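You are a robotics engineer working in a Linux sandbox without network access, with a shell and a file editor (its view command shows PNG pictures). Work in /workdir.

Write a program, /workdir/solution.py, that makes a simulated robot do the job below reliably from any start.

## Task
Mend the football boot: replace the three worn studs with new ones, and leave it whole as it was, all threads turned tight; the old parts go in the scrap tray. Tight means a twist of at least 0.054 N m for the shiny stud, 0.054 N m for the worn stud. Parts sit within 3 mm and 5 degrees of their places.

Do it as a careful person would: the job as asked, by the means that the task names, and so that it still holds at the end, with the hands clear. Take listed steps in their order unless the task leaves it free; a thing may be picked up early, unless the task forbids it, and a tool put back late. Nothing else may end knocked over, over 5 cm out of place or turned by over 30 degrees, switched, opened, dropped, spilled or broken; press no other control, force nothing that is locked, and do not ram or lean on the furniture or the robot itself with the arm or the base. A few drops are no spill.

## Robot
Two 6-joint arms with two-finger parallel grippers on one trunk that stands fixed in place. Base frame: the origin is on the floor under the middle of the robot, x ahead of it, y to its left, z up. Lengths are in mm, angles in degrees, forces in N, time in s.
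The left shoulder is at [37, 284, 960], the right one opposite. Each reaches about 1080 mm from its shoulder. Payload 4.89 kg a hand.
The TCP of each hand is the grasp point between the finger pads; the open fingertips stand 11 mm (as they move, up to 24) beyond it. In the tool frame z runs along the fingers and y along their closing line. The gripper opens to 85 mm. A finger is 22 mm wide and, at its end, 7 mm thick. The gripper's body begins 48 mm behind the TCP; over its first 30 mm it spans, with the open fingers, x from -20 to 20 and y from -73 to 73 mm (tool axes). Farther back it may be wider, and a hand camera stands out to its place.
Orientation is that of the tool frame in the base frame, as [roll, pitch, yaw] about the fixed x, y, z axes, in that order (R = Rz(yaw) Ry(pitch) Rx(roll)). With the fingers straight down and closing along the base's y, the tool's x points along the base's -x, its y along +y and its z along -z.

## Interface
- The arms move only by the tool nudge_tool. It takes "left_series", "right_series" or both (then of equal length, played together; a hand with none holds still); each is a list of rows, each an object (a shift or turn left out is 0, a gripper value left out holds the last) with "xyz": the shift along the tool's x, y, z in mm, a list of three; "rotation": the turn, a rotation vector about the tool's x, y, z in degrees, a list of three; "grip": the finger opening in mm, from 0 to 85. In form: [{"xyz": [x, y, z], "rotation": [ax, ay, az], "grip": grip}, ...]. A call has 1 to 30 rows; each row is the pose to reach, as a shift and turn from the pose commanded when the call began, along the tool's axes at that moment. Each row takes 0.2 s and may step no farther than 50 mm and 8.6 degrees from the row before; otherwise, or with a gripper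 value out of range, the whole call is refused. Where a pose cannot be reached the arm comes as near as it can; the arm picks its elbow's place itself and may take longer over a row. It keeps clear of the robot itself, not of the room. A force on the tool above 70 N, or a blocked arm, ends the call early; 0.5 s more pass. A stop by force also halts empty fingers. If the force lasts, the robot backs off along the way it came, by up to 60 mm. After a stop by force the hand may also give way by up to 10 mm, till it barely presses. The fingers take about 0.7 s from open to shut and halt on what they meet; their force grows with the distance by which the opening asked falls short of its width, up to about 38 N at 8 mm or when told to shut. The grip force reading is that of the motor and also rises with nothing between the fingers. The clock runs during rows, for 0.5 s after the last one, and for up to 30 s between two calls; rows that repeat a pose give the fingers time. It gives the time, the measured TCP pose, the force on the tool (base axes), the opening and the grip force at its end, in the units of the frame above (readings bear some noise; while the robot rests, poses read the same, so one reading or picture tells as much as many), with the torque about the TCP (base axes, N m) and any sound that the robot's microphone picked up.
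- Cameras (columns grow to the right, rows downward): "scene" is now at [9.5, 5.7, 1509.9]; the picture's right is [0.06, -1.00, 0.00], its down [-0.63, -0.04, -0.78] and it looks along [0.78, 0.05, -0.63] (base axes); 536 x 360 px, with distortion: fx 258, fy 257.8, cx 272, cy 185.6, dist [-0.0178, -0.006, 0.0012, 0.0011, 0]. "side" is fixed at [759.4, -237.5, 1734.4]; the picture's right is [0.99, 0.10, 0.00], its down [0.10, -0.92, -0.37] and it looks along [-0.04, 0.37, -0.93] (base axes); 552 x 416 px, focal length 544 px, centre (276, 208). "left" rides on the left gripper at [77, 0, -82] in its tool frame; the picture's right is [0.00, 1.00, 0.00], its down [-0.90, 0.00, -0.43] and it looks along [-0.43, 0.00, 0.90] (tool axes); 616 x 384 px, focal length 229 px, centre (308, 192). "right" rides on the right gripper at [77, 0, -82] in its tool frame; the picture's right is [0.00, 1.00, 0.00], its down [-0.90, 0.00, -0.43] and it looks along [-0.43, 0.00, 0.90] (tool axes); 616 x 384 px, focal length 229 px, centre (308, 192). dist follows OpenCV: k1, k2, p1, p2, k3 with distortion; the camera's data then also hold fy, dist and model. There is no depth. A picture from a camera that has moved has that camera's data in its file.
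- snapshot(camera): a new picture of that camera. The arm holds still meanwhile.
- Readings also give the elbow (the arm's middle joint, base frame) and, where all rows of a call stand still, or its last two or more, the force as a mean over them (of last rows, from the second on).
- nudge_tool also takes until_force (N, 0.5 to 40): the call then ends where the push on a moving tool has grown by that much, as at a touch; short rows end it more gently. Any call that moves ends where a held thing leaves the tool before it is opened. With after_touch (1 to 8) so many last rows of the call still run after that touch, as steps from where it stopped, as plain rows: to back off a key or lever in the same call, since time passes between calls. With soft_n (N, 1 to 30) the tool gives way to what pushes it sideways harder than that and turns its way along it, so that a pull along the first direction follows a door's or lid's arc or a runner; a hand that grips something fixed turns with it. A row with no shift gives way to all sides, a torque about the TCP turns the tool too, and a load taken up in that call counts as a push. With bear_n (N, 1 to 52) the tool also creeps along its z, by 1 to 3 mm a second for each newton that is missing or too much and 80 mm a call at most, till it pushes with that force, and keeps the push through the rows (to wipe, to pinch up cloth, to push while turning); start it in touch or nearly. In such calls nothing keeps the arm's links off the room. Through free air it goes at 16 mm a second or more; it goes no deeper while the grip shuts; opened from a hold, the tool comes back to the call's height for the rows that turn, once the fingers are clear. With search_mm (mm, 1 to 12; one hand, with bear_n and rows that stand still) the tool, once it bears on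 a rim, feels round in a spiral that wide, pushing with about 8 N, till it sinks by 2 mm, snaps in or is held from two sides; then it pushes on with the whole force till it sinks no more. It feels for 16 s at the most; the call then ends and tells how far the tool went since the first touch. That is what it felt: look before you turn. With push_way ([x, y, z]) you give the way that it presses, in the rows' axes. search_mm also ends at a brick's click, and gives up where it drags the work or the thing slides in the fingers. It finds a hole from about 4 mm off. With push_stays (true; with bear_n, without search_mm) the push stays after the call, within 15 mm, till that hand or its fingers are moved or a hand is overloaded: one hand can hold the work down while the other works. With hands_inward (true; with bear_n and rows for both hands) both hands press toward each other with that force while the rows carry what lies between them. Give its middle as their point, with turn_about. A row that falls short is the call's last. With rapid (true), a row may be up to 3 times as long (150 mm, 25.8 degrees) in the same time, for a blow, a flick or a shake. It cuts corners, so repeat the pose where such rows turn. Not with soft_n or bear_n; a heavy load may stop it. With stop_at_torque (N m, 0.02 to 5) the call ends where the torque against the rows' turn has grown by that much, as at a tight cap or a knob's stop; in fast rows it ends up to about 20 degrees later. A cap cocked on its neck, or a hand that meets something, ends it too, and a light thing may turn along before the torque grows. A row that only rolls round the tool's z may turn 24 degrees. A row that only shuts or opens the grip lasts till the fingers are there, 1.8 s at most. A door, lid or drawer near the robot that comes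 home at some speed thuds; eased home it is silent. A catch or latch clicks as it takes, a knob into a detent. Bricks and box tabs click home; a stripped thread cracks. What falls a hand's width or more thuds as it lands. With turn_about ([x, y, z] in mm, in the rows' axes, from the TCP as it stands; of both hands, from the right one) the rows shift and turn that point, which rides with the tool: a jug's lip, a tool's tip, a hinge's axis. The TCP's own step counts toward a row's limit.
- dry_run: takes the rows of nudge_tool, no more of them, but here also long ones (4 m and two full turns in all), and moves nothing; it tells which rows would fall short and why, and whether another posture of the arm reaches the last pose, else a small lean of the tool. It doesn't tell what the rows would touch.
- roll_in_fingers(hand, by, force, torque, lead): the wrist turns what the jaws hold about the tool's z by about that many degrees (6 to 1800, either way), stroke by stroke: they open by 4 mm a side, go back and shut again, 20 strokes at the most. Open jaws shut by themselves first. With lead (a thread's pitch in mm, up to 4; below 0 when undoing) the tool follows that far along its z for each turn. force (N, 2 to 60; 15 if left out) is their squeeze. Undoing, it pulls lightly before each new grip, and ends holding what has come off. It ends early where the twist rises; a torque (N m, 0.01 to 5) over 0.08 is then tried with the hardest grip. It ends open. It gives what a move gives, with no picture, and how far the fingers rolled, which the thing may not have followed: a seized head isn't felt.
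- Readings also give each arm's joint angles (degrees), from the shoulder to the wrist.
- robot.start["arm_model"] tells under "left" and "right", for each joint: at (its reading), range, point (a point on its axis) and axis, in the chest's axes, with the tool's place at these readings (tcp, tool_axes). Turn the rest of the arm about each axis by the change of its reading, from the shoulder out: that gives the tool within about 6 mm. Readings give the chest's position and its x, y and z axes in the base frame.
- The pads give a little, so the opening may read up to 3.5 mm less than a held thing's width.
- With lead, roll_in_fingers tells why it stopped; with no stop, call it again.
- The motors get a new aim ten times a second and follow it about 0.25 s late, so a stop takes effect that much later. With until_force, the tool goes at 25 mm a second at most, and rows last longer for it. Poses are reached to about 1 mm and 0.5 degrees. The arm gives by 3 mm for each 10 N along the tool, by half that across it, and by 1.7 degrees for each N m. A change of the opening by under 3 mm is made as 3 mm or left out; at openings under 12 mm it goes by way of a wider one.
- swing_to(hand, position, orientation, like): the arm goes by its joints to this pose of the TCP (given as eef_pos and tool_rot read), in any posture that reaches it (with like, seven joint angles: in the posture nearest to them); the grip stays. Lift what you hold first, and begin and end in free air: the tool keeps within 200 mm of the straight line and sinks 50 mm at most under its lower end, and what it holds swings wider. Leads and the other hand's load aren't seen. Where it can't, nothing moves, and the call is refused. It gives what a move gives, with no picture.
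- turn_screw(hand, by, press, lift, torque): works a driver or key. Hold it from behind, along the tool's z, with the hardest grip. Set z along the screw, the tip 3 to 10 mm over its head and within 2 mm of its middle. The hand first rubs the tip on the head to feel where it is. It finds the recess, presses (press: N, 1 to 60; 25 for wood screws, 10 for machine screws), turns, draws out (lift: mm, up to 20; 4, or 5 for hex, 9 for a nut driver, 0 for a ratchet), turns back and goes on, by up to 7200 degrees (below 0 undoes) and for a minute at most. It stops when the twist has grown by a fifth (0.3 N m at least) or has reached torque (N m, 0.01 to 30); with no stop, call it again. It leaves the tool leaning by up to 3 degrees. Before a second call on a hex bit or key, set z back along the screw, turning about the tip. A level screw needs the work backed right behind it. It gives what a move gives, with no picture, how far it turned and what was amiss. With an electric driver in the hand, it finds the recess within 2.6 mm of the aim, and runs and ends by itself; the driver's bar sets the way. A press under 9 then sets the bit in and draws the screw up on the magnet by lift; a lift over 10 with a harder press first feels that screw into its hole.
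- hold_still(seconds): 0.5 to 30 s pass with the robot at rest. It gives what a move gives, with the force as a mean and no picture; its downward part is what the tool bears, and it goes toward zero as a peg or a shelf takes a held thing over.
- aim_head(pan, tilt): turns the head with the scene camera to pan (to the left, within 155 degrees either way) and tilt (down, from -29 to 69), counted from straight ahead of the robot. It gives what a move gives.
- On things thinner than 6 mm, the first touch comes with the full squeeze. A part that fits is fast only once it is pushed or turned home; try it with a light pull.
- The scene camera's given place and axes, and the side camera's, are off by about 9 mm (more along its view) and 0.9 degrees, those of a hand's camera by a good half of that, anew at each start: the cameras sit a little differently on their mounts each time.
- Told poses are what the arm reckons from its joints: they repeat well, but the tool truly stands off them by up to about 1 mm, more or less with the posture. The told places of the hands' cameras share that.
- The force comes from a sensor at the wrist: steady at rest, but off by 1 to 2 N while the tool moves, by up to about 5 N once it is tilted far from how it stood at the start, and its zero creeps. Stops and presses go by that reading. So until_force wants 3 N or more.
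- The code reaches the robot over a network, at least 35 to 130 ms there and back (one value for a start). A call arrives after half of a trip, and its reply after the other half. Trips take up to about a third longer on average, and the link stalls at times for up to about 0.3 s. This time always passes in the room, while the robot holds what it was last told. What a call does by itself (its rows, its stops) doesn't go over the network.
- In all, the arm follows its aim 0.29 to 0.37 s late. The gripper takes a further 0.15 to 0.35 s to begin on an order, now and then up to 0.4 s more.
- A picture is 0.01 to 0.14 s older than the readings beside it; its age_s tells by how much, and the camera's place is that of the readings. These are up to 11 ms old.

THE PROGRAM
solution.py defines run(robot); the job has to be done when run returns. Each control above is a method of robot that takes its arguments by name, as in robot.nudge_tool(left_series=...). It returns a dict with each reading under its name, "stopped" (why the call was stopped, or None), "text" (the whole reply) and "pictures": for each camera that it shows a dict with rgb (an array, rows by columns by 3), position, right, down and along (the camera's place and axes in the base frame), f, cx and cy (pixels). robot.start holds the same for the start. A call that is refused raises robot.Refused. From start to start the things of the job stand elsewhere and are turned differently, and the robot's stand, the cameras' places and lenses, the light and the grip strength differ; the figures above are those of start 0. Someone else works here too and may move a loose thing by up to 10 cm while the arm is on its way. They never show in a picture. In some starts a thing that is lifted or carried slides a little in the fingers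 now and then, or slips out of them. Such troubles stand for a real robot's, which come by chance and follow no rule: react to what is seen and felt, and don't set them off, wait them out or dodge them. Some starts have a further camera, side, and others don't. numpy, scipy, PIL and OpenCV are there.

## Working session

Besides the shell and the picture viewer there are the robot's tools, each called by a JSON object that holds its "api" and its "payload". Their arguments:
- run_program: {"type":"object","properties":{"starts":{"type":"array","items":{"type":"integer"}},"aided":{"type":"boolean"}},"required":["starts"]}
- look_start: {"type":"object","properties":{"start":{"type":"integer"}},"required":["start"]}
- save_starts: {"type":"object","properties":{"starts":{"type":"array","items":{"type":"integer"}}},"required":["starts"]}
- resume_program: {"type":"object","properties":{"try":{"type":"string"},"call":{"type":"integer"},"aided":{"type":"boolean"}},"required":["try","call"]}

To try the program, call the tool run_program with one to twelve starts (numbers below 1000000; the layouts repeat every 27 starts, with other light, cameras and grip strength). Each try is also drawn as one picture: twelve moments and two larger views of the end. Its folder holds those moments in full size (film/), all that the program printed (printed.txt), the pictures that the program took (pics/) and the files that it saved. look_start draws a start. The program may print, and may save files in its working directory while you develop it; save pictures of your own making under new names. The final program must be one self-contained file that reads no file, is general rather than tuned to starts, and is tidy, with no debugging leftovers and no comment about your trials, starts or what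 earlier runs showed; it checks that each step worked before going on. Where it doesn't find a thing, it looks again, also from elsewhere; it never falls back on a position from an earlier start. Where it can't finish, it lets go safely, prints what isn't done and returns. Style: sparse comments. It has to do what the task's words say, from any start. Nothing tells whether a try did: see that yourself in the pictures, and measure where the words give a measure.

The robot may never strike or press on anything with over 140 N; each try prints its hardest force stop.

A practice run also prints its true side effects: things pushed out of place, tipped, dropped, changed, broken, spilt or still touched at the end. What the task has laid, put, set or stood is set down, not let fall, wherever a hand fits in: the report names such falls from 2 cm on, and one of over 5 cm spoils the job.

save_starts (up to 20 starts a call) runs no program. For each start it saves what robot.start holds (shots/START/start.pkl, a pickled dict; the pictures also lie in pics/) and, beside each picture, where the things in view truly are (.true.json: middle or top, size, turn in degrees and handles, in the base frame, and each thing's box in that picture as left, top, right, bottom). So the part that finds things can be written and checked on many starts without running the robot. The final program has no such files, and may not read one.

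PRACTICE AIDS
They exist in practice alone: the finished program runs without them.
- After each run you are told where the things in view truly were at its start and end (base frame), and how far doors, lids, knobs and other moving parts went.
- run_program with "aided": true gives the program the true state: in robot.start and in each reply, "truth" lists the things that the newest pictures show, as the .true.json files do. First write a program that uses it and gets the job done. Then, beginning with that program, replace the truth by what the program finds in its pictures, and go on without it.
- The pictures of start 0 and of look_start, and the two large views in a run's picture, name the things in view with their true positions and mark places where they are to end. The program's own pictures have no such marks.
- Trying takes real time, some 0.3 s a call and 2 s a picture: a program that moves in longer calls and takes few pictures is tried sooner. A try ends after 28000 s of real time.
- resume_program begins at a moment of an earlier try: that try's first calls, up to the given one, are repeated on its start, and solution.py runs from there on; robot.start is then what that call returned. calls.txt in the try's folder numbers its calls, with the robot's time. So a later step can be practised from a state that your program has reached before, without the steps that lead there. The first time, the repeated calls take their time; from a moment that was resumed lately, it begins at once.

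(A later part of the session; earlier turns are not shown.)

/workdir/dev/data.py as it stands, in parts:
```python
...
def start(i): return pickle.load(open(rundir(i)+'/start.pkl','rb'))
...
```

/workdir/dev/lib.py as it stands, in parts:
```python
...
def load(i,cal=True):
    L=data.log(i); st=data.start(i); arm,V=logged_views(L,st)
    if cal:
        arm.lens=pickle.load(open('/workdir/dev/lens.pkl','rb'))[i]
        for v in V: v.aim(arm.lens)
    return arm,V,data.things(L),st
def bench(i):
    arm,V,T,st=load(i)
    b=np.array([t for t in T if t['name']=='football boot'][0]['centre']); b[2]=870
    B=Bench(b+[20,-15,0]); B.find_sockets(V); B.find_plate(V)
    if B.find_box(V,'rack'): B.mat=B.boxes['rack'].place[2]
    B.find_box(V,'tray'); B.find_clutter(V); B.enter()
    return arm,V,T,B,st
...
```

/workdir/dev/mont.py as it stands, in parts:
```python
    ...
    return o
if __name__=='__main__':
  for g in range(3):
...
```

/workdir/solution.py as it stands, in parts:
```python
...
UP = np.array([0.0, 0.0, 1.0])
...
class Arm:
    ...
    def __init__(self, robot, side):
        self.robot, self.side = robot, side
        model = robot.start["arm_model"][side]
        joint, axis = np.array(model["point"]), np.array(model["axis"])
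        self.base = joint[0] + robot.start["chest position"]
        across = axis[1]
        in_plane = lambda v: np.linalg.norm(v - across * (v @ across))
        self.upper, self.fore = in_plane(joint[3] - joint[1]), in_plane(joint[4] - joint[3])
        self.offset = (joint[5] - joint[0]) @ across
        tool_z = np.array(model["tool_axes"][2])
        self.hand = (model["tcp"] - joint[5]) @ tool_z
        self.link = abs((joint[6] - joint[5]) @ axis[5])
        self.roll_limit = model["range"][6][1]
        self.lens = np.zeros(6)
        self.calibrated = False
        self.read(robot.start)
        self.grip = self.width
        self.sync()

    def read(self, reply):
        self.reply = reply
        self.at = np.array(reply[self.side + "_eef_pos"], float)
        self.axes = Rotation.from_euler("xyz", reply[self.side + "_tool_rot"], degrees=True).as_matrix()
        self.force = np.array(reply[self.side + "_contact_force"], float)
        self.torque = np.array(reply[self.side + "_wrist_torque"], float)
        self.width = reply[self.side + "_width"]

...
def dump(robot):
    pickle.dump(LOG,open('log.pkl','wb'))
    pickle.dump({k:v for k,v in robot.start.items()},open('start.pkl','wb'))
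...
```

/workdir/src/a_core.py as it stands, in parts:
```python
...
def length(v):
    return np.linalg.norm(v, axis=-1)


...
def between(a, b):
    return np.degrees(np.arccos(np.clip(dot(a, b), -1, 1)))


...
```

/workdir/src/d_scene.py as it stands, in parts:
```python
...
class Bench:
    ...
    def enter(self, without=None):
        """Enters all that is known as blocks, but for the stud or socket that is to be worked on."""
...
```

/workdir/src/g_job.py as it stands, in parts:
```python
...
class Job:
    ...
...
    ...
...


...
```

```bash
s=s.replace("        self.calibrated = self.parked = False\n        self.held = None\n","        self.calibrated = self.parked = False\n        self.held, self.overview = None, []\n")
open(p,'w').write(s)
E
cat > src/f_turn.py <<'E'


# ---------------------------------------------------------------- turning a stud in its socket

TURNING_GRIP, TIGHT = 10.0, 0.14        # the opening asked while turning; the twist to reach, in N m


def holds_fast(arm):
    """Pulls lightly: whether what the fingers hold is fast. If so the hand goes back."""
    p, before = arm.p.copy(), arm.rest()[2]
    arm.play([(p + rise * UP, arm.R) for rise in (1.2, 2.4, 2.4, 2.4, 2.4)])
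    pull = before - arm.force[2]
    print("   pull %.1f" % pull)  #D
    if pull > 2.2:
        arm.go(p)
    return pull > 2.2


class Strokes:
    """Turns the stud in a socket from above; sense 1 undoes it, -1 drives it in."""

    def __init__(self, arm, socket, plan, sense):
        self.arm, self.socket, self.sense = arm, socket, sense
        sweep, low, self.hand = plan
        self.first, self.last = (low, low + sweep)[::sense]
        self.step = 20 if between(self.hand[1][:, 2], -UP) < 1 else 8
        self.yaw = self.square(2)

    def square(self, later=0):
        """The first yaw of the sweep, or a later one, at which the pads face two flats."""
        ahead = self.sense * (self.socket.flat - 90 - self.first + self.sense) % 60 - 1
        return self.first + self.sense * (ahead + 60 * min(later, (abs(self.last - self.first) - ahead) // 60))

    def pose(self, lift=0.0):
        spin = turn(UP, self.yaw)
        return self.socket.place + spin @ self.hand[0] + (self.socket.rise() + lift) * UP, spin @ self.hand[1]

    def advance(self, yaw):
        if self.arm.grip < FLATS:
            self.socket.turns_in -= yaw - self.yaw
            self.socket.flat += yaw - self.yaw
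        self.yaw = yaw
        return self.pose()

    def swing(self, yaw, step=None, **options):
        """Turns the hand about the stud, following the thread while the fingers are shut."""
        start = self.yaw
        yaws = np.linspace(start, yaw, int(np.ceil(abs(yaw - start) / (step or self.step))) + 1)
        stopped = self.arm.play([self.advance(y) for y in yaws], **options)
        if stopped:
            middle = (start + yaw) / 2
            self.advance(middle + (bearing(self.arm.axes[:, 1]) - 90 - middle + 180) % 360 - 180)
            if not options:
                raise Trouble("a stroke was stopped")
        return stopped

    def grip(self, later=0):
        """Takes a new grip, and feels where the stud's middle is."""
        arm, socket = self.arm, self.socket
        if arm.grip < FLATS:
            arm.set_grip(NARROW - 2)
        self.swing(self.square(later))
        self.idle = self.twist()
        arm.play([(*self.pose(), TURNING_GRIP), self.pose()])
        if not FLATS - 3.5 < arm.width < FLATS + 3.5:
            raise Trouble("the fingers missed the stud")
        across = heading(self.yaw + 90)
        print("   grip %.0f w%.1f e%.1f F%s" % (socket.turns_in, arm.width, (arm.at - socket.place) @ across, arm.force)) if later or abs((arm.at - socket.place) @ across) > 0.6 or arm.width > 16.5 else None  #D
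        socket.place = socket.place + across * ((arm.at - socket.place) @ across)

    def take_hold(self):
        arm, (p, R) = self.arm, self.pose()
        arm.settle(p + HOVER * UP, R)
        if arm.touch(p + np.arange(HOVER, -1, -2)[:, None] * UP, R):
            raise Trouble("a finger came down on the boot")
        for later in (2, 1):
            self.grip(later)

    def twist(self):
        """The torque on the hand about the stud's axis."""
        arm = self.arm
        return arm.torque[2] + np.cross(arm.at - self.socket.place, arm.force)[2] / 1000

    def undo(self):
        """Ends with the free stud in the fingers."""
        while self.socket.turns_in > -1200:
            self.grip()
            self.swing(self.last)
            if self.socket.turns_in < 330 and not holds_fast(self.arm):
                return
        self.socket.turns_in = HOME / 2
        raise Trouble("a worn stud does not come out")

    def drive_home(self):
        """Tells whether the stud is tight; if not, it had not taken the thread and is in the fingers."""
        socket, tested = self.socket, False
        while socket.turns_in < HOME + 900:
            self.grip()
            brisk = max(self.last, self.yaw - max(HOME - 150 - socket.turns_in, 0))
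            stopped = brisk < self.yaw - 1 and self.swing(brisk, stop_at_torque=0.12)
            if not stopped and self.yaw > self.last + 1:
                stopped = self.swing(self.last, 4, stop_at_torque=0.08)
            if (stopped or socket.turns_in > HOME - 300 and self.twist() - self.idle > 0.06) and self.tighten():
                return True
            if not tested and not holds_fast(self.arm):
                return False
            tested = socket.turns_in < HOME + 300
        raise Trouble("a new stud does not get tight")

    def tighten(self):
        """Goes on in small steps while the twist rises, till it is enough."""
        for _ in range(30):
            twists = []
            for _ in range(2):
                self.arm.rest(0.5)
                twists.append(self.twist() - self.idle)
            print("   twist %.0f %.3f w%.1f" % (self.socket.turns_in, np.mean(twists), self.arm.width), self.arm.force)  #D
            if np.mean(twists) > TIGHT:
                if self.socket.turns_in < HOME - 500:
                    raise Trouble("a new stud jams")
                return True
            if np.mean(twists) < 0.015 or self.yaw < self.last - 2:
                break
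            self.swing(self.yaw - (1.5 if np.mean(twists) > 0.06 else 3))
        return False
E
cat > src/g_job.py <<'E'


# ---------------------------------------------------------------- the job

class Job:
    def __init__(self, robot):
        self.robot = robot
        self.arms = [Arm(robot, side) for side in ("left", "right")]
        self.arm = self.bench = None
        self.surveyed = self.inspected = False
        self.in_tray = 0
        self.lost_at = []

    @property
    def planner(self):
        return Planner(self.bench, self.arm)

    # -- getting about

    def travel(self, goal, opening=None):
        arm = self.arm
        if opening and abs(opening - arm.grip) > 0.5:
            arm.set_grip(opening)
        arm.sync()
        poses, at = [], (arm.p, arm.R)
        for station in self.planner.route(goal, arm.width):
            poses += [*zip(*arm.line(at, station, 25 if arm.held else 40)), station]
            at = station
        arm.parked = False
        stopped = arm.play(poses)
        if arm.held:
            self.check_held()
        if stopped or length(arm.at - goal[0]) > 5:
            raise Trouble("the %s hand did not get through: %s" % (arm.side, stopped))

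    def lift(self, height=HOVER):
        arm = self.arm
        arm.go(arm.p + height * UP, step=8)
        if arm.held:
            self.check_held()

    def check_held(self):
        arm = self.arm
        if arm.reply["stopped"]:
            arm.rest(1.0)
        if arm.width < 9:
            arm.held = None
            self.lost_at.insert(0, arm.at.copy())
            raise Trouble("a stud slipped out of the fingers")

    def park(self, arm):
        if not arm.parked:
            self.arm = arm
            self.travel((arm.base * [1, 0.9, 1] + [420, 0, 200], hand_axes(0)))
            arm.parked = True

    def use(self, arm):
        """Makes an arm the working one, with the other out of its way."""
        for other in self.arms:
            if other is not arm:
                self.park(other)
        self.arm = arm
        if not (arm.calibrated and self.surveyed):
            self.survey()

    def nearest_arm(self, place):
        return min(self.arms, key=lambda arm: length(arm.base - place) - 40 * (arm is self.arm))

    # -- looking

    def pictures(self, target, distance, count, floor=0.0):
        views, taken = [], []
        self.bench.enter()
        for _ in range(count):
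            pose, side = self.planner.viewpoint(target, distance, taken, floor)
            if pose:
                self.travel(pose)
                views.append(self.arm.look())
                taken.append(side)
        return views

    def glance(self):
        """Finds the sole roughly with the head's camera, taking it to lie a little below the shoulders."""
        level = self.arms[0].base[2] - 60
        for pan in (None, 0, -35, 35, -70, 70):
            if pan is not None:
                for arm in self.arms:
                    arm.go(arm.base * [1, 0.9, 1] + [420, 0, 200], hand_axes(0))
                self.robot.aim_head(pan=pan, tilt=40)
            view = View(self.robot.snapshot(camera="scene")["pictures"]["scene"])
            for outline in outlines(tinted(cv2.blur(view.rgb, (3, 3)), "sole from afar"), 1, 2):
                sole = view.on_plane(outline, level)
                wide, long = sorted(cv2.minAreaRect(sole[:, :2].astype(np.float32))[1])
                if 190 < long < 380 and 60 < wide < 190:
                    self.bench = Bench(sole.mean(0))
                    self.bench.sole = sole
                    self.bench.enter()
                    return
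        raise Trouble("the boot is not to be seen")

    def survey(self):
        """Looks the bench over from above; the first time, an arm's camera is calibrated on these pictures."""
        arm, bench = self.arm, self.bench
        fresh = "plate" not in bench.boxes
        if not arm.calibrated:
            arm.set_grip(85)
        middle, axes = bench.boot_frame()
        views = [v for x in (-55, 55) for v in self.pictures(middle + x * axes[:, 0], 250, 3, bench.boss + 60)]
        if len(views) < 3:
            raise Trouble("the %s camera cannot be brought over the boot" % arm.side)
        if fresh:
            bench.sole = bench.find_sole(views)
            bench.mat = bench.boss - bench.LAST
            middle, axes = bench.boot_frame()
        for x, y in ((60, 130), (-100, 130), (-100, -130), (60, -130)):
            views += self.pictures(middle + axes @ [x, y, -bench.LAST], 300, 2, bench.boss + 45)
        if not arm.calibrated:
            calibrate(arm, views)
        if fresh:
            bench.find_sockets(views)
            bench.find_plate(views)
            if bench.find_box(views, "rack"):
                bench.mat = bench.boxes["rack"].place[2]
        else:
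            bench.find_boot_again(views)
            bench.find_box(views, "rack")
        bench.find_box(views, "tray")
        for view in views:
            view.maps = {}
        arm.overview = views
        bench.find_clutter([view for each in self.arms for view in each.overview])
        bench.enter()
        arm.set_grip(NARROW)
        self.surveyed = True
        print("survey", arm.side, len(views), arm.lens.round(1), "boss %.1f mat %.1f" % (bench.boss, bench.mat), {k: b.place[:2].round() for k, b in bench.boxes.items()}, [(s.state[0], *s.place[:2].round(1)) for s in bench.sockets])  #D

    def look_at_socket(self, socket):
        views = self.pictures(socket.place + 15 * UP, 170, 2)
        self.bench.track_boot(views, socket.place.copy())
        return views

    def stud_in(self, socket, views):
        """The shiny stud that the views show standing in a socket, if there is one."""
        rough = socket.place + socket.rise() * UP
        near = views_of(views, rough + 10 * UP, 4)
        if near:
            fits = [NEW.fit(near, rough, turn(UP, spin), [1, 1, 0.6, 0, 0, 8]) for spin in (0, 20, 40)]
            stud = max(fits, key=lambda f: f.score)
            print("   stud in: %.2f" % stud.score, (stud.place - rough).round(1), "flat %.0f" % ((bearing(stud.axes[:, 0]) - socket.flat + 30) % 60 - 30))  #D
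            return stud if stud.score > 0.45 and length(stud.place - rough) < 5 else None

    def look_at_tray(self):
        bench = self.bench
        if "tray" not in bench.boxes:
            raise Trouble("the tray has not been seen")
        views = []
        for distance in (220, 330):
            views += self.pictures(bench.boxes["tray"].place + 25 * UP, distance, 2)
            if views and bench.find_box(views, "tray"):
                bench.enter()
                return views
        raise Trouble("the tray is not where it was")

    def look_for_loose(self, place, radius, views):
        bench = self.bench
        if len(views) > 1:
            for name in ("rack", "tray"):
                if name not in bench.boxes or length(bench.boxes[name].place - place) < radius + 170:
                    bench.find_box(views, name)
            return bench.find_loose(views, place, radius, (NEW, WORN) if self.strays() else (NEW,))
        return []

    def search(self, shape):
        """Looks where a stud was lost, around the rack, then all round the boot and on it."""
        bench = self.bench
        middle, axes = bench.boot_frame()
        places = [np.r_[place[:2], bench.mat] for place in self.lost_at[:1]]
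        places += [bench.boxes["rack"].place] if "rack" in bench.boxes and shape is NEW else []
        places += [middle + axes @ [x, y, -bench.LAST] for x, y in ((0, -120), (-150, -100), (-150, 100), (0, 120), (150, 100), (150, -100))]
        for place in places + [middle]:
            self.use(self.nearest_arm(place))
            views = [v for x in (-45, 45) for v in self.pictures(place + x * axes[:, 0] + 20 * UP, 220, 3)]
            self.look_for_loose(place, 135, views)
            if self.wanted(shape):
                return
        raise Trouble("no %s stud is to be seen" % ("new" if shape is NEW else "worn"))

    def wanted(self, shape):
        return [s for s in self.bench.loose if s.shape is shape and s.tries < 5 and (shape is NEW or s.support != "tray")]

    def strays(self):
        """How many worn studs are out of the boot, but not in the tray."""
        return sum(s.mended and s.state != "worn" for s in self.bench.sockets) - self.in_tray

    def look_at_held(self, twists=(0,)):
        arm = self.arm
        held = fit_held_stud(arm.look(), arm.held, twists)
        print("   held %.2f w%.1f" % (held.score, arm.width), held.place.round(1), held.axes[:, 2].round(2), "moved", (held.place - arm.held.place).round(1), "%.0f" % between(held.axes[:, 2], arm.held.axes[:, 2]))  #D
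        if held.score > 0.35:
            arm.held = held
        return held.score > 0.35

    # -- picking up and setting down

    def choose_loose(self, shape):
        """Picks the stud that is easiest to get at, and looks at it closely."""
        bench = self.bench
        for _ in range(6):
            if not self.wanted(shape):
                self.search(shape)
            choices = []
            for stud, arm in itertools.product(self.wanted(shape), self.arms):
                bench.enter(stud)
                grasps = Planner(bench, arm).grasps(stud, False)
                ease = grasps[0][0] if grasps else -20
                choices.append((ease + 15 * min(stud.score, 0.8) + 20 * (stud.score > 9) - 3 * stud.tries
                                - length(arm.base - stud.middle) / 30, stud, arm))
            _, stud, arm = max(choices, key=lambda choice: choice[0])
            self.use(arm)
            views = self.pictures(stud.middle + 8 * UP, 150, 3)
            found = [s for s in self.look_for_loose(stud.middle, 55, views) if s.shape is shape and length(s.middle - stud.middle) < 25]
            if found:
                return min(found, key=lambda s: length(s.middle - stud.middle))
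            bench.tried += [stud.middle] * 2
            bench.loose = [s for s in bench.loose if s is not stud]
        raise Trouble("no stud is where it was seen")

    def straight_grasp(self, stud, socket):
        """The best grasp from which the stud can go straight into the socket."""
        self.bench.enter(stud)
        kinds = {}
        for grasp in self.planner.grasps(stud, True):
            kinds.setdefault(round(15 * stud.axes[:, 2] @ grasp[2][:, 0]), grasp)
        self.bench.enter(socket)
        plans = [(self.planner.insertion(stud.seen_from(*grasp[1:3]), socket), grasp) for grasp in kinds.values()]
        return max(((plan[0] + grasp[0], grasp) for plan, grasp in plans if plan), key=lambda pair: pair[0], default=(0, None))[1]

    def pick_up(self, stud, grasp=None):
        arm, bench = self.arm, self.bench
        bench.tried.append(stud.middle)
        bench.enter(stud)
        grasp = grasp or next(iter(self.planner.grasps(stud, False)), None)
        stud.tries += 1
        if not grasp:
            raise Trouble("the fingers find no room beside a stud")
        merit, p, R, opening = grasp
        way = way_in(R)
        bench.enter()
        self.travel((p - HOVER * way, R), opening)
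        arm.settle(p - HOVER * way, R)
        touched = arm.touch(p + np.r_[-HOVER:-4:2, -4:2.6][:, None] * way, R)
        short = (p - arm.at) @ way
        print("pick %s merit %.1f lean %.0f open %d short %.1f" % (stud.middle.round(1), merit, between(R[:, 2], -UP), opening, short), touched, arm.force)  #D
        if short < 2.5:
            arm.go(arm.p - (0.9 if touched else 1.5) * way)
            arm.play([(arm.p, arm.R, 0), (arm.p, arm.R)])
        if short >= 2.5 or not 11.5 < arm.width < 25.5:
            arm.set_grip(opening)
            arm.go(p - HOVER * way, step=8)
            raise Trouble("the fingers did not get round a stud")
        arm.held = stud.seen_from(arm.at, arm.axes)
        bench.loose = [s for s in bench.loose if s is not stud]
        bench.enter()
        self.lift()

    def set_down(self, pose):
        """Lowers the held stud till it touches and lets go; returns it as it lies."""
        arm, (p, R) = self.arm, pose
        self.travel((p + (HOVER + 10) * UP, R))
        touched = arm.touch(p + np.r_[HOVER + 10:6:-3, 6:-7:-1][:, None] * UP, R)
        self.check_held()
        print("set down", touched, "%.1f" % (arm.at[2] - p[2]), arm.at)  #D
        if arm.at[2] > p[2] + 16:
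            self.lift(15)
            raise Trouble("something is in the way where a stud was to be laid")
        stud, arm.held = arm.held.carried_by(arm.at, arm.axes), None
        arm.go(arm.p + 0.4 * touched * UP)
        arm.play([(arm.p, arm.R, round(arm.width + 9)), (arm.p, arm.R), (arm.p, arm.R)])
        arm.go(arm.p - HOVER * way_in(R), step=6)
        return stud

    def lay_out(self):
        """Lays the held stud on a free part of the mat, so that it can be taken straight."""
        bench = self.bench
        bench.enter()
        pose = self.planner.setting_down(*self.planner.free_places())
        if not pose:
            raise Trouble("the mat has no free place")
        stud = bench.lying(self.set_down(pose), "table", bench.mat)
        stud.score = np.inf
        bench.loose.append(stud)

    def tray_spots(self):
        """Places on the tray's floor, those not yet used first."""
        tray = self.bench.boxes["tray"]
        return [tray.at([x, y, Bench.TRAY_FLOOR]) for x in np.roll([0, -28, 28], -self.in_tray)[:1] for y in (0, 12, -12)]

    def scrap(self):
        self.look_at_tray()
        pose = self.planner.setting_down(self.tray_spots())
        if not pose:
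            raise Trouble("the hand does not get into the tray")
        self.set_down(pose)
        self.in_tray += 1

    # -- the steps

    def stroke_plan(self, arm, socket):
        self.bench.enter(socket)
        return Planner(self.bench, arm).strokes(socket)

    def turning_arm(self, socket, to_tray):
        """The arm that turns a stud best, and if so asked can then take it to the tray."""
        choices = []
        for arm in self.arms:
            merit, plan = self.stroke_plan(arm, socket)
            if plan and to_tray and "tray" in self.bench.boxes:
                arm.held = Thing(WORN, np.zeros(3), np.eye(3)).seen_from(*plan[2])
                merit -= 0 if Planner(self.bench, arm).setting_down(self.tray_spots()) else 500
                arm.held = None
            choices += [(merit + 40 * (arm is self.arm), arm)] if plan else []
        if not choices:
            raise Trouble("neither hand gets at a stud in the boot")
        return max(choices, key=lambda choice: choice[0])[1]

    def take_hold(self, socket, sense):
        plan = self.stroke_plan(self.arm, socket)[1]
        if not plan:
            raise Trouble("the hand does not get at a stud in the boot")
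        strokes = Strokes(self.arm, socket, plan, sense)
        print("strokes", self.arm.side, socket.place.round(1), "sweep %d lean %.0f" % (plan[0], between(plan[2][1][:, 2], -UP)), "t", self.arm.reply["time"])  #D
        self.bench.enter()
        self.travel(strokes.pose(HOVER), NARROW - 2)
        strokes.take_hold()
        return strokes

    def carry_off(self, socket):
        """Lifts the free stud in the fingers off its socket."""
        arm = self.arm
        stud = socket.stud()
        stud.place = stud.place + 2.4 * UP
        arm.held, socket.state = stud.seen_from(arm.at, arm.axes), "empty"
        arm.set_grip(0)
        self.lift()

    def take_out(self, socket):
        self.use(self.turning_arm(socket, True))
        self.look_at_socket(socket)
        self.take_hold(socket, 1).undo()
        print("out at %.0f" % socket.turns_in)  #D
        self.carry_off(socket)
        self.scrap()

    def clear_away(self):
        self.pick_up(self.choose_loose(WORN))
        self.look_at_held(range(-45, 46, 15))
        self.scrap()

    def supply(self, socket):
        """Starts a new stud in a socket, or first lays it where it can be taken straight."""
        stud = self.choose_loose(NEW)
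        grasp = self.straight_grasp(stud, socket)
        self.pick_up(stud, grasp)
        if grasp:
            self.start_thread(socket)
        else:
            self.look_at_held(range(-45, 46, 15))
            self.lay_out()

    def insertion(self, socket):
        self.bench.enter(socket)
        plan = self.look_at_held() and self.planner.insertion(self.arm.held, socket)
        self.bench.enter()
        if not plan:
            raise Trouble("a new stud sits badly in the fingers")
        return plan[1:]

    def start_thread(self, socket):
        arm = self.arm
        self.look_at_socket(socket)
        (p, R), sweep = self.insertion(socket)
        self.travel((p + HOVER * UP, R))
        (p, R), sweep = self.insertion(socket)
        self.travel((p + HOVER * UP, R))
        arm.settle(p + HOVER * UP, R)
        across = heading(bearing(R[:, 1]))
        for x, y in ((0, 0), (3, 0), (-3, 0), (0, 3), (0, -3), (3, 3), (-3, -3), (3, -3), (-3, 3)):
            aim = p + x * np.cross(across, UP) + y * across
            arm.go(aim + 6 * UP, R, step=8)
            touched = arm.touch(aim + np.arange(5, -4.1, -0.8)[:, None] * UP, R)
            self.check_held()
            print("insert", (x, y), touched, (arm.at - aim).round(1), "sweep", sweep, "lean %.0f" % between(R[:, 2], -UP), arm.force)  #D
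            start, axis = arm.at - 0.5 * UP, socket.place + arm.at - p
            path = [(axis + turn(UP, -by) @ (start - axis) - by * PITCH / 360 * UP, turn(UP, -by) @ R) for by in range(0, sweep + 1, 5)]
            if touched and arm.at[2] < aim[2] + 3.5:
                stopped = arm.play(path)
                self.check_held()
                if not stopped and holds_fast(arm):
                    socket.state, socket.turns_in = "started", sweep
                    socket.flat = bearing((arm.axes @ arm.held.axes)[:, 0])
                    arm.held = None
                    arm.set_grip(NARROW)
                    self.lift()
                    return
            arm.go(arm.p + 5 * UP, step=3)
        self.lift()
        raise Trouble("a new stud does not take the thread")

    def drive_home(self, socket):
        self.use(self.turning_arm(socket, False))
        stud = self.stud_in(socket, self.look_at_socket(socket))
        if not stud:
            socket.state = "empty"
            self.lost_at.insert(0, socket.place.copy())
            raise Trouble("a new stud did not stay in its socket")
        socket.place, socket.flat = np.r_[stud.place[:2], socket.place[2]], bearing(stud.axes[:, 0])
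        if self.take_hold(socket, -1).drive_home():
            print("tight at %.0f" % socket.turns_in)  #D
            socket.state, socket.turns_in = "sound", HOME
            self.arm.set_grip(NARROW - 2)
            self.lift()
        else:
            self.carry_off(socket)
            self.start_thread(socket)

    def inspect(self):
        """Sees that each socket holds a shiny stud, and that the worn ones lie in the tray."""
        bench = self.bench
        for socket in (s for s in bench.sockets if s.mended):
            if not self.stud_in(socket, self.look_at_socket(socket)):
                raise Trouble("a new stud is not to be seen in its socket")
        self.use(self.nearest_arm(bench.boxes["tray"].place))
        self.look_at_tray()
        place = bench.boxes["tray"].place
        found = bench.find_loose(self.pictures(place + 25 * UP, 150, 3), place, 70, (WORN,))
        self.in_tray = min(sum(stud.support == "tray" for stud in found), WORN_STUDS)
        self.inspected = True

    def next_step(self):
        """What is to be done next, or None."""
        if not self.bench:
            return self.glance
        if not self.surveyed:
            return lambda: self.use(self.nearest_arm(self.bench.boot_frame()[0]))
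        sockets = sorted(self.bench.sockets, key=lambda socket: -socket.place[0])
        for state, step in (("started", self.drive_home), ("worn", self.take_out), ("empty", self.supply)):
            for socket in sockets:
                if socket.state == state:
                    return functools.partial(step, socket)
        if self.strays():
            return self.clear_away
        return None if self.inspected else self.inspect

    def free_hand(self):
        """Lets go safely, whatever the hand was doing."""
        arm = self.arm
        if not arm:
            return
        arm.rest(0.5)
        arm.sync()
        if arm.held and arm.width > 9:
            try:
                return self.lay_out()
            except Trouble as trouble:
                print("Trouble:", trouble)
            if arm.held:
                arm.touch(arm.p - np.arange(3, 400, 3)[:, None] * UP, arm.R)
                self.lost_at.insert(0, arm.at.copy())
        arm.held = None
        if arm.width < NARROW - 3:
            arm.set_grip(NARROW)
        if arm.p[2] < self.bench.boss + 60:
            self.lift()

    def work(self):
        troubles = 0
        for _ in range(60):
            step = self.next_step()
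            if not step or troubles > 14:
                return
            try:
                step()
            except (Trouble, self.robot.Refused) as trouble:
                print("Trouble:", trouble)
                troubles += 1
                self.free_hand()
                self.surveyed = False

    def left_to_do(self):
        if not (self.bench and self.bench.sockets):
            return ["the worn studs were not found"]
        words = {"worn": "a worn stud is still in the boot", "empty": "a socket is empty", "started": "a new stud is not tight"}
        return ([words[s.state] for s in self.bench.sockets if s.state in words]
                + ["a worn stud is not in the tray"] * self.strays())


def run(robot):
    job = Job(robot)
    job.work()
    for arm in job.arms if job.bench else ():
        try:
            job.park(arm)
        except (Trouble, robot.Refused) as trouble:
            print("Trouble:", trouble)
    left = job.left_to_do()
    print("Not done: " + "; ".join(left) if left else "The boot is mended.")
E
python - <<'E'
p='/workdir/src/d_scene.py'; s=open(p).read()
s=s.replace('''    low, high = {"sole": ((4, 110, 90), (13, 255, 255)), "tray": ((-8, 130, 30), (3, 255, 255)),
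                 "mat": ((100, 65, 30), (120, 255, 255)), "rack": ((14, 85, 90), (26, 200, 255))}[name]''','''    low, high = {"sole": ((4, 110, 90), (13, 255, 255)), "sole from afar": ((5, 150, 100), (12, 255, 255)),
                 "tray": ((-8, 130, 30), (3, 255, 255)), "mat": ((100, 65, 30), (120, 255, 255)),
                 "rack": ((14, 85, 90), (26, 200, 255))}[name]''')
open(p,'w').write(s)
E
cat > dev/t_g.py <<'E'
from lib import *
import json
for i in range(30):
    st=pickle.load(open('/workdir/shots/%d/start.pkl'%i,'rb'))
    view=View(st['pictures']['scene']); out=[]
    for o in outlines(tinted(cv2.blur(view.rgb,(3,3)),'sole from afar'),1,2)[:3]:
        sole=view.on_plane(o,900); out.append((sole.mean(0)[:2].round(),np.round(sorted(cv2.minAreaRect(sole[:,:2].astype(np.float32))[1]))))
    print(i,*out)
E
cd dev; python t_g.py
```

```text
0 (array([822.,  18.]), array([ 92., 271.])) (array([749., 718.]), array([ 71., 113.])) (array([ 590., -203.]), array([27., 41.]))
1 (array([780., 109.]), array([ 86., 263.])) (array([688., 774.]), array([ 67., 112.]))
2 (array([792.,  11.]), array([ 91., 270.])) (array([730., 722.]), array([65., 75.]))
3 (array([796., -24.]), array([ 80., 255.])) (array([704., 660.]), array([68., 90.]))
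4 (array([818., -87.]), array([ 89., 270.])) (array([743., 633.]), array([ 73., 131.])) (array([ 579., -290.]), array([40., 52.]))
5 (array([784., -86.]), array([ 89., 267.])) (array([708., 625.]), array([66., 73.]))
6 (array([814.,  16.]), array([ 89., 268.])) (array([719., 710.]), array([ 68., 121.]))
7 (array([773., -83.]), array([ 85., 255.])) (array([694., 607.]), array([ 64., 108.]))
8 (array([790.,  17.]), array([ 86., 261.])) (array([704., 699.]), array([ 68., 114.]))
9 (array([790.,  22.]), array([ 91., 267.])) (array([745., 739.]), array([69., 81.])) (array([675., 703.]), array([13., 33.]))
10 (array([784.,  18.]), array([ 93., 279.])) (array([742., 740.]), array([71., 81.])) (array([ 558., -194.]), array([15., 40.]))
11 (array([806.,  99.]), array([ 89., 265.])) (array([715., 766.]), array([ 71., 107.]))
12 (array([809., -24.]), array([ 87., 275.])) (array([734., 676.]), array([26., 71.]))
13 (array([793.,  69.]), array([ 82., 262.])) (array([719., 737.]), array([25., 66.]))
14 (array([777.,  74.]), array([ 90., 266.])) (array([692., 744.]), array([ 67., 127.])) (array([ 562., -147.]), array([28., 37.]))
15 (array([785.,  21.]), array([ 86., 258.])) (array([701., 703.]), array([ 69., 118.]))
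16 (array([ 803., -359.]), array([ 95., 280.])) (array([1189.,  174.]), array([19., 97.]))
17 (array([790., -30.]), array([ 89., 269.])) (array([707., 677.]), array([63., 68.]))
18 (array([809., 113.]), array([ 90., 272.])) (array([726., 795.]), array([ 66., 115.]))
19 (array([779., 125.]), array([ 87., 265.])) (array([709., 818.]), array([ 70., 125.]))
20 (array([810.,  13.]), array([ 94., 276.])) (array([732., 703.]), array([ 68., 119.])) (array([ 586., -204.]), array([10., 22.]))
21 (array([792., 107.]), array([ 87., 265.])) (array([734., 770.]), array([14., 61.]))
22 (array([804.,  33.]), array([ 91., 270.])) (array([716., 730.]), array([ 72., 108.]))
23 (array([811.,  21.]), array([ 86., 268.])) (array([727., 723.]), array([ 71., 123.]))
24 (array([804.,  10.]), array([ 87., 263.])) (array([728., 694.]), array([64., 74.]))
25 (array([798., 119.]), array([ 90., 273.])) (array([705., 798.]), array([ 66., 124.]))
26 (array([775.,  65.]), array([ 87., 261.])) (array([701., 750.]), array([ 69., 120.]))
27 (array([771.,   8.]), array([ 87., 261.])) (array([711., 692.]), array([ 67., 123.])) (array([ 605., -266.]), array([34., 46.]))
28 (array([813., 111.]), array([ 89., 269.])) (array([737., 804.]), array([61., 70.]))
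29 (array([786.,  -0.]), array([ 92., 276.])) (array([723., 722.]), array([ 71., 130.])) (array([ 603., -287.]), array([14., 48.]))
```

```bash
cd /workdir; cat > dev/hook.py <<'E'


# ================= development hooks
import pickle, time, traceback, sys, io
np.set_printoptions(precision=2, suppress=True, linewidth=200, legacy="1.25")
class Spy:
    def __init__(s, robot): s.r=robot; s.start=robot.start; s.Refused=robot.Refused; s.last=robot.start; s.n=0; s.log=[]; s.truth=robot.start.get('truth')
    def __getattr__(s, name):
        f=getattr(s.r,name)
        def g(**k):
            s.n+=1
            o=f(**k)
            if name=='snapshot':
                c=k['camera']; s.truth=o.get('truth')
                s.log.append(dict(n=s.n,cam=c,pic={a:b for a,b in o['pictures'][c].items() if a!='rgb'},truth=s.truth,state={a:b for a,b in s.last.items() if a not in('pictures','truth','arm_model')}))
            else:
                s.last=o
                extra=[l for l in o['text'].split('\n') if any(w in l.lower() for w in('sound','heard','thud','crack','click','short'))]
                if extra: print('   [%d]'%s.n,' | '.join(extra)[:200])
            return o
        return g
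class Pick(pickle.Pickler):
    def persistent_id(s,o):
        if isinstance(o,Spy): return 'robot'
        if o is NEW: return 'NEW'
        if o is WORN: return 'WORN'
        if isinstance(o,type) and o.__name__ in globals() and globals()[o.__name__] is o: return 'class '+o.__name__
def unpick(fn,robot):
    u=pickle.Unpickler(open(fn,'rb')); u.persistent_load=lambda k: robot if k=='robot' else globals()[k.split()[-1]]
    return u.load()
def true_studs(job):
    return [t for t in job.robot.truth or [] if 'stud' in t['name'] and 'rack' not in t['name'] and 'centre' in t]
_next=Job.next_step
def _next_step(job):
    step=_next(job)
    name=getattr(getattr(step,'func',step),'__name__',None)
    print('== [%d] t=%s'%(job.robot.n,job.robot.last['time']),name,flush=True)
    if job.bench and SAVE:
        try:
            j=copy.copy(job); j.bench=copy.copy(job.bench); j.bench.blocks={k:v for k,v in job.bench.blocks.items() if 'clutter' in k}
            j.arms=[copy.copy(a) for a in job.arms]; j.arm=j.arms[job.arms.index(job.arm)] if job.arm else None
            for a in j.arms: a.overview=[]; a.reply=None
            f=io.BytesIO(); Pick(f).dump(j)
            import zlib; open('state_%d.z'%job.robot.n,'wb').write(zlib.compress(f.getvalue(),1))
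        except Exception as e: print('nosave',e)
    return step
Job.next_step=_next_step
_held=Job.look_at_held
def _look_at_held(job,*a):
    r=_held(job,*a); arm=job.arm
    for t in true_studs(job):
        if length(np.array(t['centre'])-arm.at)<45:
            h=arm.held; print('      true centre err (tool)',(h.at([0,0,7 if h.shape is NEW else 3.7])-(np.array(t['centre'])-arm.at)@arm.axes).round(1),'tilt',t['tilt'],'mine %.0f'%between((arm.axes@h.axes)[:,2],UP))
    return r
Job.look_at_held=_look_at_held
_choose=Job.choose_loose
def _choose_loose(job,shape):
    s=_choose(job,shape); T=true_studs(job)
    if T:
        t=min(T,key=lambda t:length(s.middle-t['centre'])); print('      true err',(s.at([0,0,7 if shape is NEW else 3.7])-t['centre']).round(1),'tilt',t['tilt'])
    return s
Job.choose_loose=_choose_loose
_run=run
def run(robot):
    robot=Spy(robot); t0=time.time()
    try:
        if RESUME:
            import zlib; open('/tmp/_state','wb').write(zlib.decompress(open(RESUME,'rb').read())); job=unpick('/tmp/_state',robot)
            for a in job.arms: a.read(robot.start)
            job.bench.enter(); job.work(); print(job.left_to_do())
        else: _run(robot)
    except Exception: traceback.print_exc(file=sys.stdout)
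    print('wall %.0f cpu %.0f sim %s'%(time.time()-t0,time.process_time(),robot.last['time']))
    pickle.dump(robot.log,open('log.pkl','wb'))
E
cat > dev/build.py <<'E'
import sys,glob
src=''.join(open(f).read() for f in sorted(glob.glob('/workdir/src/*.py')))
if sys.argv[1]=='final':
    src=''.join(l for l in src.splitlines(True) if not l.rstrip().endswith('#D'))
else:
    src+='\nSAVE=True\nRESUME=%r\n'%(sys.argv[2] if len(sys.argv)>2 else None)+open('/workdir/dev/hook.py').read()
compile(src,'solution.py','exec')
open('/workdir/solution.py','w').write(src); print(len(src.splitlines()),'lines')
E
python dev/build.py dev; python -m pyflakes solution.py 2>/dev/null | head; df -h /workdir | tail -1
```

```text
1862 lines
/dev/vda        252G  2.8G   79G   4% /
```

{"api": "run_program", "payload": {"starts": [0,2], "aided": true}}

```text
start 0: the program ran to its end; ended at 5895 s after 2735 calls; force stops 0; side effects: none; picture: runs/014_start0/film.png
truly, at the start (base frame, mm): shiny stud middle [826.0, -146.0, 749.0], turned -169.0 degrees; shiny stud middle [716.0, 35.0, 909.0], turned 0.0 degrees; shiny stud middle [831.0, -14.0, 909.0], turned 0.0 degrees; shiny stud middle [860.0, -143.0, 749.0], turned 176.0 degrees; shiny stud middle [819.0, -56.0, 751.0], turned 109.0 degrees; shiny stud middle [891.0, 41.0, 909.0], turned 0.0 degrees; worn stud middle [716.0, -6.0, 906.0], turned 0.0 degrees; worn stud middle [831.0, 44.0, 906.0], turned 0.0 degrees; worn stud middle [891.0, -13.0, 906.0], turned 0.0 degrees; scrap tray top [818.0, 155.0, 745.0], turned 0.0 degrees; navy cream jar middle [673.0, 263.0, 761.0], turned -90.0 degrees
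truly, at the end (base frame, mm): shiny stud middle [891.0, -13.0, 909.0], turned 146.0 degrees; shiny stud middle [716.0, 35.0, 909.0], turned 0.0 degrees; shiny stud middle [831.0, -14.0, 909.0], turned 0.0 degrees; shiny stud middle [831.0, 44.0, 909.0], turned 116.0 degrees; shiny stud middle [691.0, 129.0, 749.0], turned -19.0 degrees; shiny stud middle [891.0, 41.0, 909.0], turned 0.0 degrees; worn stud middle [716.0, -6.0, 906.0], turned 174.0 degrees; worn stud middle [846.0, 155.0, 754.0], turned 90.0 degrees; worn stud middle [819.0, 158.0, 753.0], turned 9.0 degrees; scrap tray top [818.0, 155.0, 745.0], turned 0.0 degrees; spacer middle [658.0, -468.0, 757.0], turned -90.0 degrees; thumb nut middle [658.0, -412.0, 747.0], turned -90.0 degrees
truly, parts that move: brown carton right top flap turns from 90 (shut) to 0 (open) degrees: -0 at the start, -0 to -0 on the way, -0 at the end; brown carton right wall turns from 90 (shut) to 0 (open) degrees: 2 at the start, 2 to 2 on the way, 2 at the end; brown carton right bottom flap turns from 90 (shut) to 0 (open) degrees: -0 at the start, -0 to -0 on the way, -0 at the end; brown carton back top flap turns from 90 (shut) to 0 (open) degrees: 0 at the start, 0 to 0 on the way, 0 at the end; brown carton back bottom flap turns from 90 (shut) to 0 (open) degrees: 0 at the start, 0 to 0 on the way, 0 at the end
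0.59;
   loose new table [690.3 128.9 749.1] t90 0.85;
   loose worn tray [845.1 154.7 755.8] t0 1.04; worn tray [819.4 157.4 754.8] t36 0.93; new table [690.3 129.5 749.6] t90 0.82; worn table [814.1 252.  753.8] t111 0.49;
   loose
   loose new table [689.2 128.3 750.2] t87 1.01;
   loose
   loose new table [ 780.3 -152.   752.9] t124 0.57;
   loose new table [690.5 128.8 749.2] t90 0.83; new plate [718.4  18.8 768.1] t128 0.42;
   loose worn tray [845.  154.8 756.1] t0 1.09; worn tray [819.5 157.4 754.9] t37 0.97; new table [690.5 129.5 749.5] t90 0.83;
   loose worn tray [845.7 154.6 755.6] t0 1.07;
   loose
   loose
Trouble: no worn stud is to be seen
== [2490] t=5300.2 <lambda>
   track 6 0.81 [-0.3  0.3] -0.0
survey right 14 [-5.4  1.4 -2.7 -0.7 -0.2  0.3] boss 901.4 mat 741.5 {'plate': array([795.,  15.]), 'rack': array([ 818., -106.]), 'tray': array([817., 154.])} [('s', 830.2, 43.1), ('s', 716.0, -6.3), ('s', 890.2, -13.8), ('s', 889.9, 40.5), ('s', 830.3, -14.3), ('s', 715.6, 35.1)]
== [2519] t=5343.9 clear_away
   loose new plate [692.1  63.6 764.9] t110 0.45; new plate [734.5 -35.4 766. ] t83 0.45;
   loose new table [ 757.6 -156.4  749.3] t86 0.43; new table [ 717.8 -155.9  750.5] t81 0.43;
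   loose new table [ 785.3 -152.7  751.9] t126 0.55;
   loose new table [690.1 128.9 749.5] t90 0.85; new plate [719.   17.8 767.1] t127 0.49;
   loose worn tray [844.9 154.7 755.8] t0 1.07; worn tray [819.3 157.4 754.6] t38 0.95; new table [690.4 129.4 749.3] t90 0.83;
   loose worn tray [845.8 154.7 756.3] t0 1.08;
   loose
   loose
Trouble: no worn stud is to be seen
== [2612] t=5601.5 <lambda>
   track 6 0.80 [ 0.2 -0.2] 0.0
survey right 14 [-5.4  1.4 -2.7 -0.7 -0.2  0.3] boss 901.4 mat 741.5 {'plate': array([795.,  15.]), 'rack': array([ 818., -106.]), 'tray': array([818., 154.])} [('s', 830.4, 42.9), ('s', 716.2, -6.5), ('s', 890.4, -14.0), ('s', 890.1, 40.4), ('s', 830.5, -14.5), ('s', 715.8, 34.9)]
== [2641] t=5647.0 clear_away
   loose new plate [740.4  -8.5 767.7] t49 0.43;
   loose
   loose new plate [720.2  12.3 767.7] t126 0.66; new table [ 775.7 -152.5  752.2] t126 0.55;
   loose new table [690.3 128.9 749.2] t90 0.86;
   loose worn tray [845.2 154.7 755.7] t0 1.05; worn tray [819.3 157.4 754.5] t35 0.94; new table [690.5 129.5 749.1] t90 0.86;
   loose worn tray [845.8 154.5 755.7] t0 1.08;
   loose
   loose
Trouble: no worn stud is to be seen
== [2734] t=5890.3 <lambda>
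Not done: a worn stud is not in the tray
wall 7749 cpu 1210 sim 5894.9

start 2: the program ran to its end; ended at 3336 s after 1587 calls; force stops 0; side effects: none; picture: runs/014_start2/film.png
truly, at the start (base frame, mm): shiny stud middle [773.0, -105.0, 768.0], turned -90.0 degrees; shiny stud middle [716.0, 35.0, 909.0], turned 0.0 degrees; shiny stud middle [831.0, -14.0, 909.0], turned 0.0 degrees; shiny stud middle [887.0, -56.0, 751.0], turned 66.0 degrees; shiny stud middle [863.0, -105.0, 768.0], turned -90.0 degrees; shiny stud middle [891.0, 41.0, 909.0], turned 0.0 degrees; worn stud middle [716.0, -6.0, 906.0], turned 0.0 degrees; worn stud middle [831.0, 44.0, 906.0], turned 0.0 degrees; worn stud middle [891.0, -13.0, 906.0], turned 0.0 degrees; scrap tray top [818.0, 155.0, 745.0], turned 0.0 degrees; brown cream jar middle [674.0, -236.0, 769.0], turned 0.0 degrees; shine brush middle [712.0, -313.0, 768.0], turned 0.0 degrees; navy cream jar middle [673.0, 263.0, 761.0], turned -90.0 degrees; black cream jar middle [752.0, -236.0, 769.0], turned 0.0 degrees; thumb nut middle [658.0, -412.0, 747.0], turned -90.0 degrees; suede brush middle [783.0, 263.0, 760.0], turned -2.0 degrees
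truly, at the end (base frame, mm): shiny stud middle [891.0, -14.0, 909.0], turned 149.0 degrees; shiny stud middle [716.0, 35.0, 909.0], turned 0.0 degrees; shiny stud middle [831.0, -15.0, 909.0], turned 0.0 degrees; shiny stud middle [716.0, -6.0, 909.0], turned -154.0 degrees; shiny stud middle [831.0, 43.0, 909.0], turned -96.0 degrees; shiny stud middle [891.0, 40.0, 909.0], turned 0.0 degrees; worn stud middle [840.0, 155.0, 753.0], turned 156.0 degrees; worn stud middle [790.0, 156.0, 754.0], turned 89.0 degrees; worn stud middle [818.0, 153.0, 753.0], turned 28.0 degrees; scrap tray top [818.0, 155.0, 745.0], turned 0.0 degrees; spacer middle [658.0, -468.0, 757.0], turned -90.0 degrees; thumb nut middle [658.0, -412.0, 747.0], turned -90.0 degrees
truly, parts that move: brown carton right bottom flap turns from 90 (shut) to 0 (open) degrees: -0 at the start, -0 to -0 on the way, -0 at the end; brown carton back bottom flap turns from 90 (shut) to 0 (open) degrees: 0 at the start, 0 to 0 on the way, 0 at the end; brown carton right wall turns from 90 (shut) to 0 (open) degrees: 2 at the start, 2 to 2 on the way, 2 at the end; brown carton back wall turns from 90 (shut) to 0 (open) degrees: 178 at the start, 178 to 178 on the way, 178 at the end; brown carton right top flap turns from 90 (shut) to 0 (open) degrees: -0 at the start, -0 to -0 on the way, -0 at the end; brown carton back top flap turns from 90 (shut) to 0 (open) degrees: 0 at the start, 0 to 0 on the way, 0 at the end
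 [ 0.9 -0.7  0.7]
   twist 2162 0.045 w16.0 [ 0.2 -0.3  0.8]
   twist 2165 0.195 w16.4 [-0.2 -1.2  0.5]
tight at 2165
== [1435] t=3052.7 clear_away
   loose worn table [683.8 150.2 751.2] t39 1.11;
      true err [ 0.6 -0.4  1.1] tilt 40
pick [683.8 150.2 751.2] merit 13.4 lean 0 open 29 short -2.3 False [-2.7  1.3  0.2]
   held 0.93 w18.0 [-6.   3.6 21.3] [ 0.05 -0.66 -0.75] moved [-1.4  0.4  0.9] 4
      true centre err (tool) [-1.8  0.4 -0.2] tilt 41 mine 42
Trouble: the hand does not get into the tray
set down True -2.1 [697.4 122.5 768.4]
== [1460] t=3107.9 <lambda>
   track 6 0.84 [ 1.1 -1.5] -0.2
survey left 12 [-4.6 -7.5 -1.5  0.1  0.2 -0.4] boss 902.7 mat 743.4 {'plate': array([796.,  14.]), 'rack': array([ 818., -106.]), 'tray': array([820., 154.])} [('s', 717.2, -6.7), ('s', 891.2, -15.8), ('s', 831.3, 42.7), ('s', 830.8, -15.5), ('s', 891.0, 38.7), ('s', 716.7, 34.9)]
== [1485] t=3144.3 clear_away
   loose worn table [695.4 115.7 750.8] t38 1.09;
      true err [-0.1 -1.   0.7] tilt 40
pick [695.4 115.7 750.8] merit 13.4 lean 0 open 29 short -1.9 False [-2.1  1.7  0.9]
   held 1.11 w18.0 [ 2.7 -3.8 19.9] [-0.03  0.71 -0.71] moved [-1.5 -0.2 -0.8] 6
      true centre err (tool) [-1.5 -0.7 -0.2] tilt 41 mine 45
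Trouble: the hand does not get into the tray
set down True -1.5 [681.1 155.  767.6]
== [1512] t=3204.4 <lambda>
   track 6 0.79 [-0.3  0.7] 0.3
survey left 12 [-4.6 -7.5 -1.5  0.1  0.2 -0.4] boss 902.7 mat 743.4 {'plate': array([796.,  14.]), 'rack': array([ 818., -106.]), 'tray': array([820., 154.])} [('s', 717.0, -6.5), ('s', 891.0, -14.8), ('s', 830.9, 43.5), ('s', 830.7, -14.8), ('s', 890.6, 39.7), ('s', 716.3, 35.1)]
== [1538] t=3246.5 clear_away
   loose worn table [681.6 151.4 750.8] t38 1.03;
      true err [-0.6 -1.3  0.7] tilt 40
pick [681.6 151.4 750.8] merit 13.4 lean 0 open 29 short -2.2 True [-2.9  2.1 -0.2]
   held 0.92 w18.0 [-2.1  3.1 21.4] [ 0.07 -0.61 -0.79] moved [-1.4  0.2  0.7] 5
      true centre err (tool) [-2.6 -0.   0.5] tilt 41 mine 37
set down True -1.4 [844.3 154.5 773. ]
== [1564] t=3298.0 inspect
   track 3 0.89 [-0.5  0.8] -0.8
   stud in: 1.05 [ 0.5  0.2 -1. ] flat 5
   track 4 0.84 [0.8 1.9] 0.8
   stud in: 1.15 [-0.5  0.4 -0.8] flat 5
   track 6 0.86 [ 0.  -0.3] -0.0
   stud in: 1.20 [ 0.2 -0.4 -0.9] flat 3
   loose worn tray [790.4 155.7 756.9] t0 1.07; worn tray [819.3 152.  755.6] t41 1.00; worn tray [840.  153.6 755.1] t37 0.96;
== [1586] t=3328.5 None
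The boot is mended.
wall 3939 cpu 540 sim 3336.1
```

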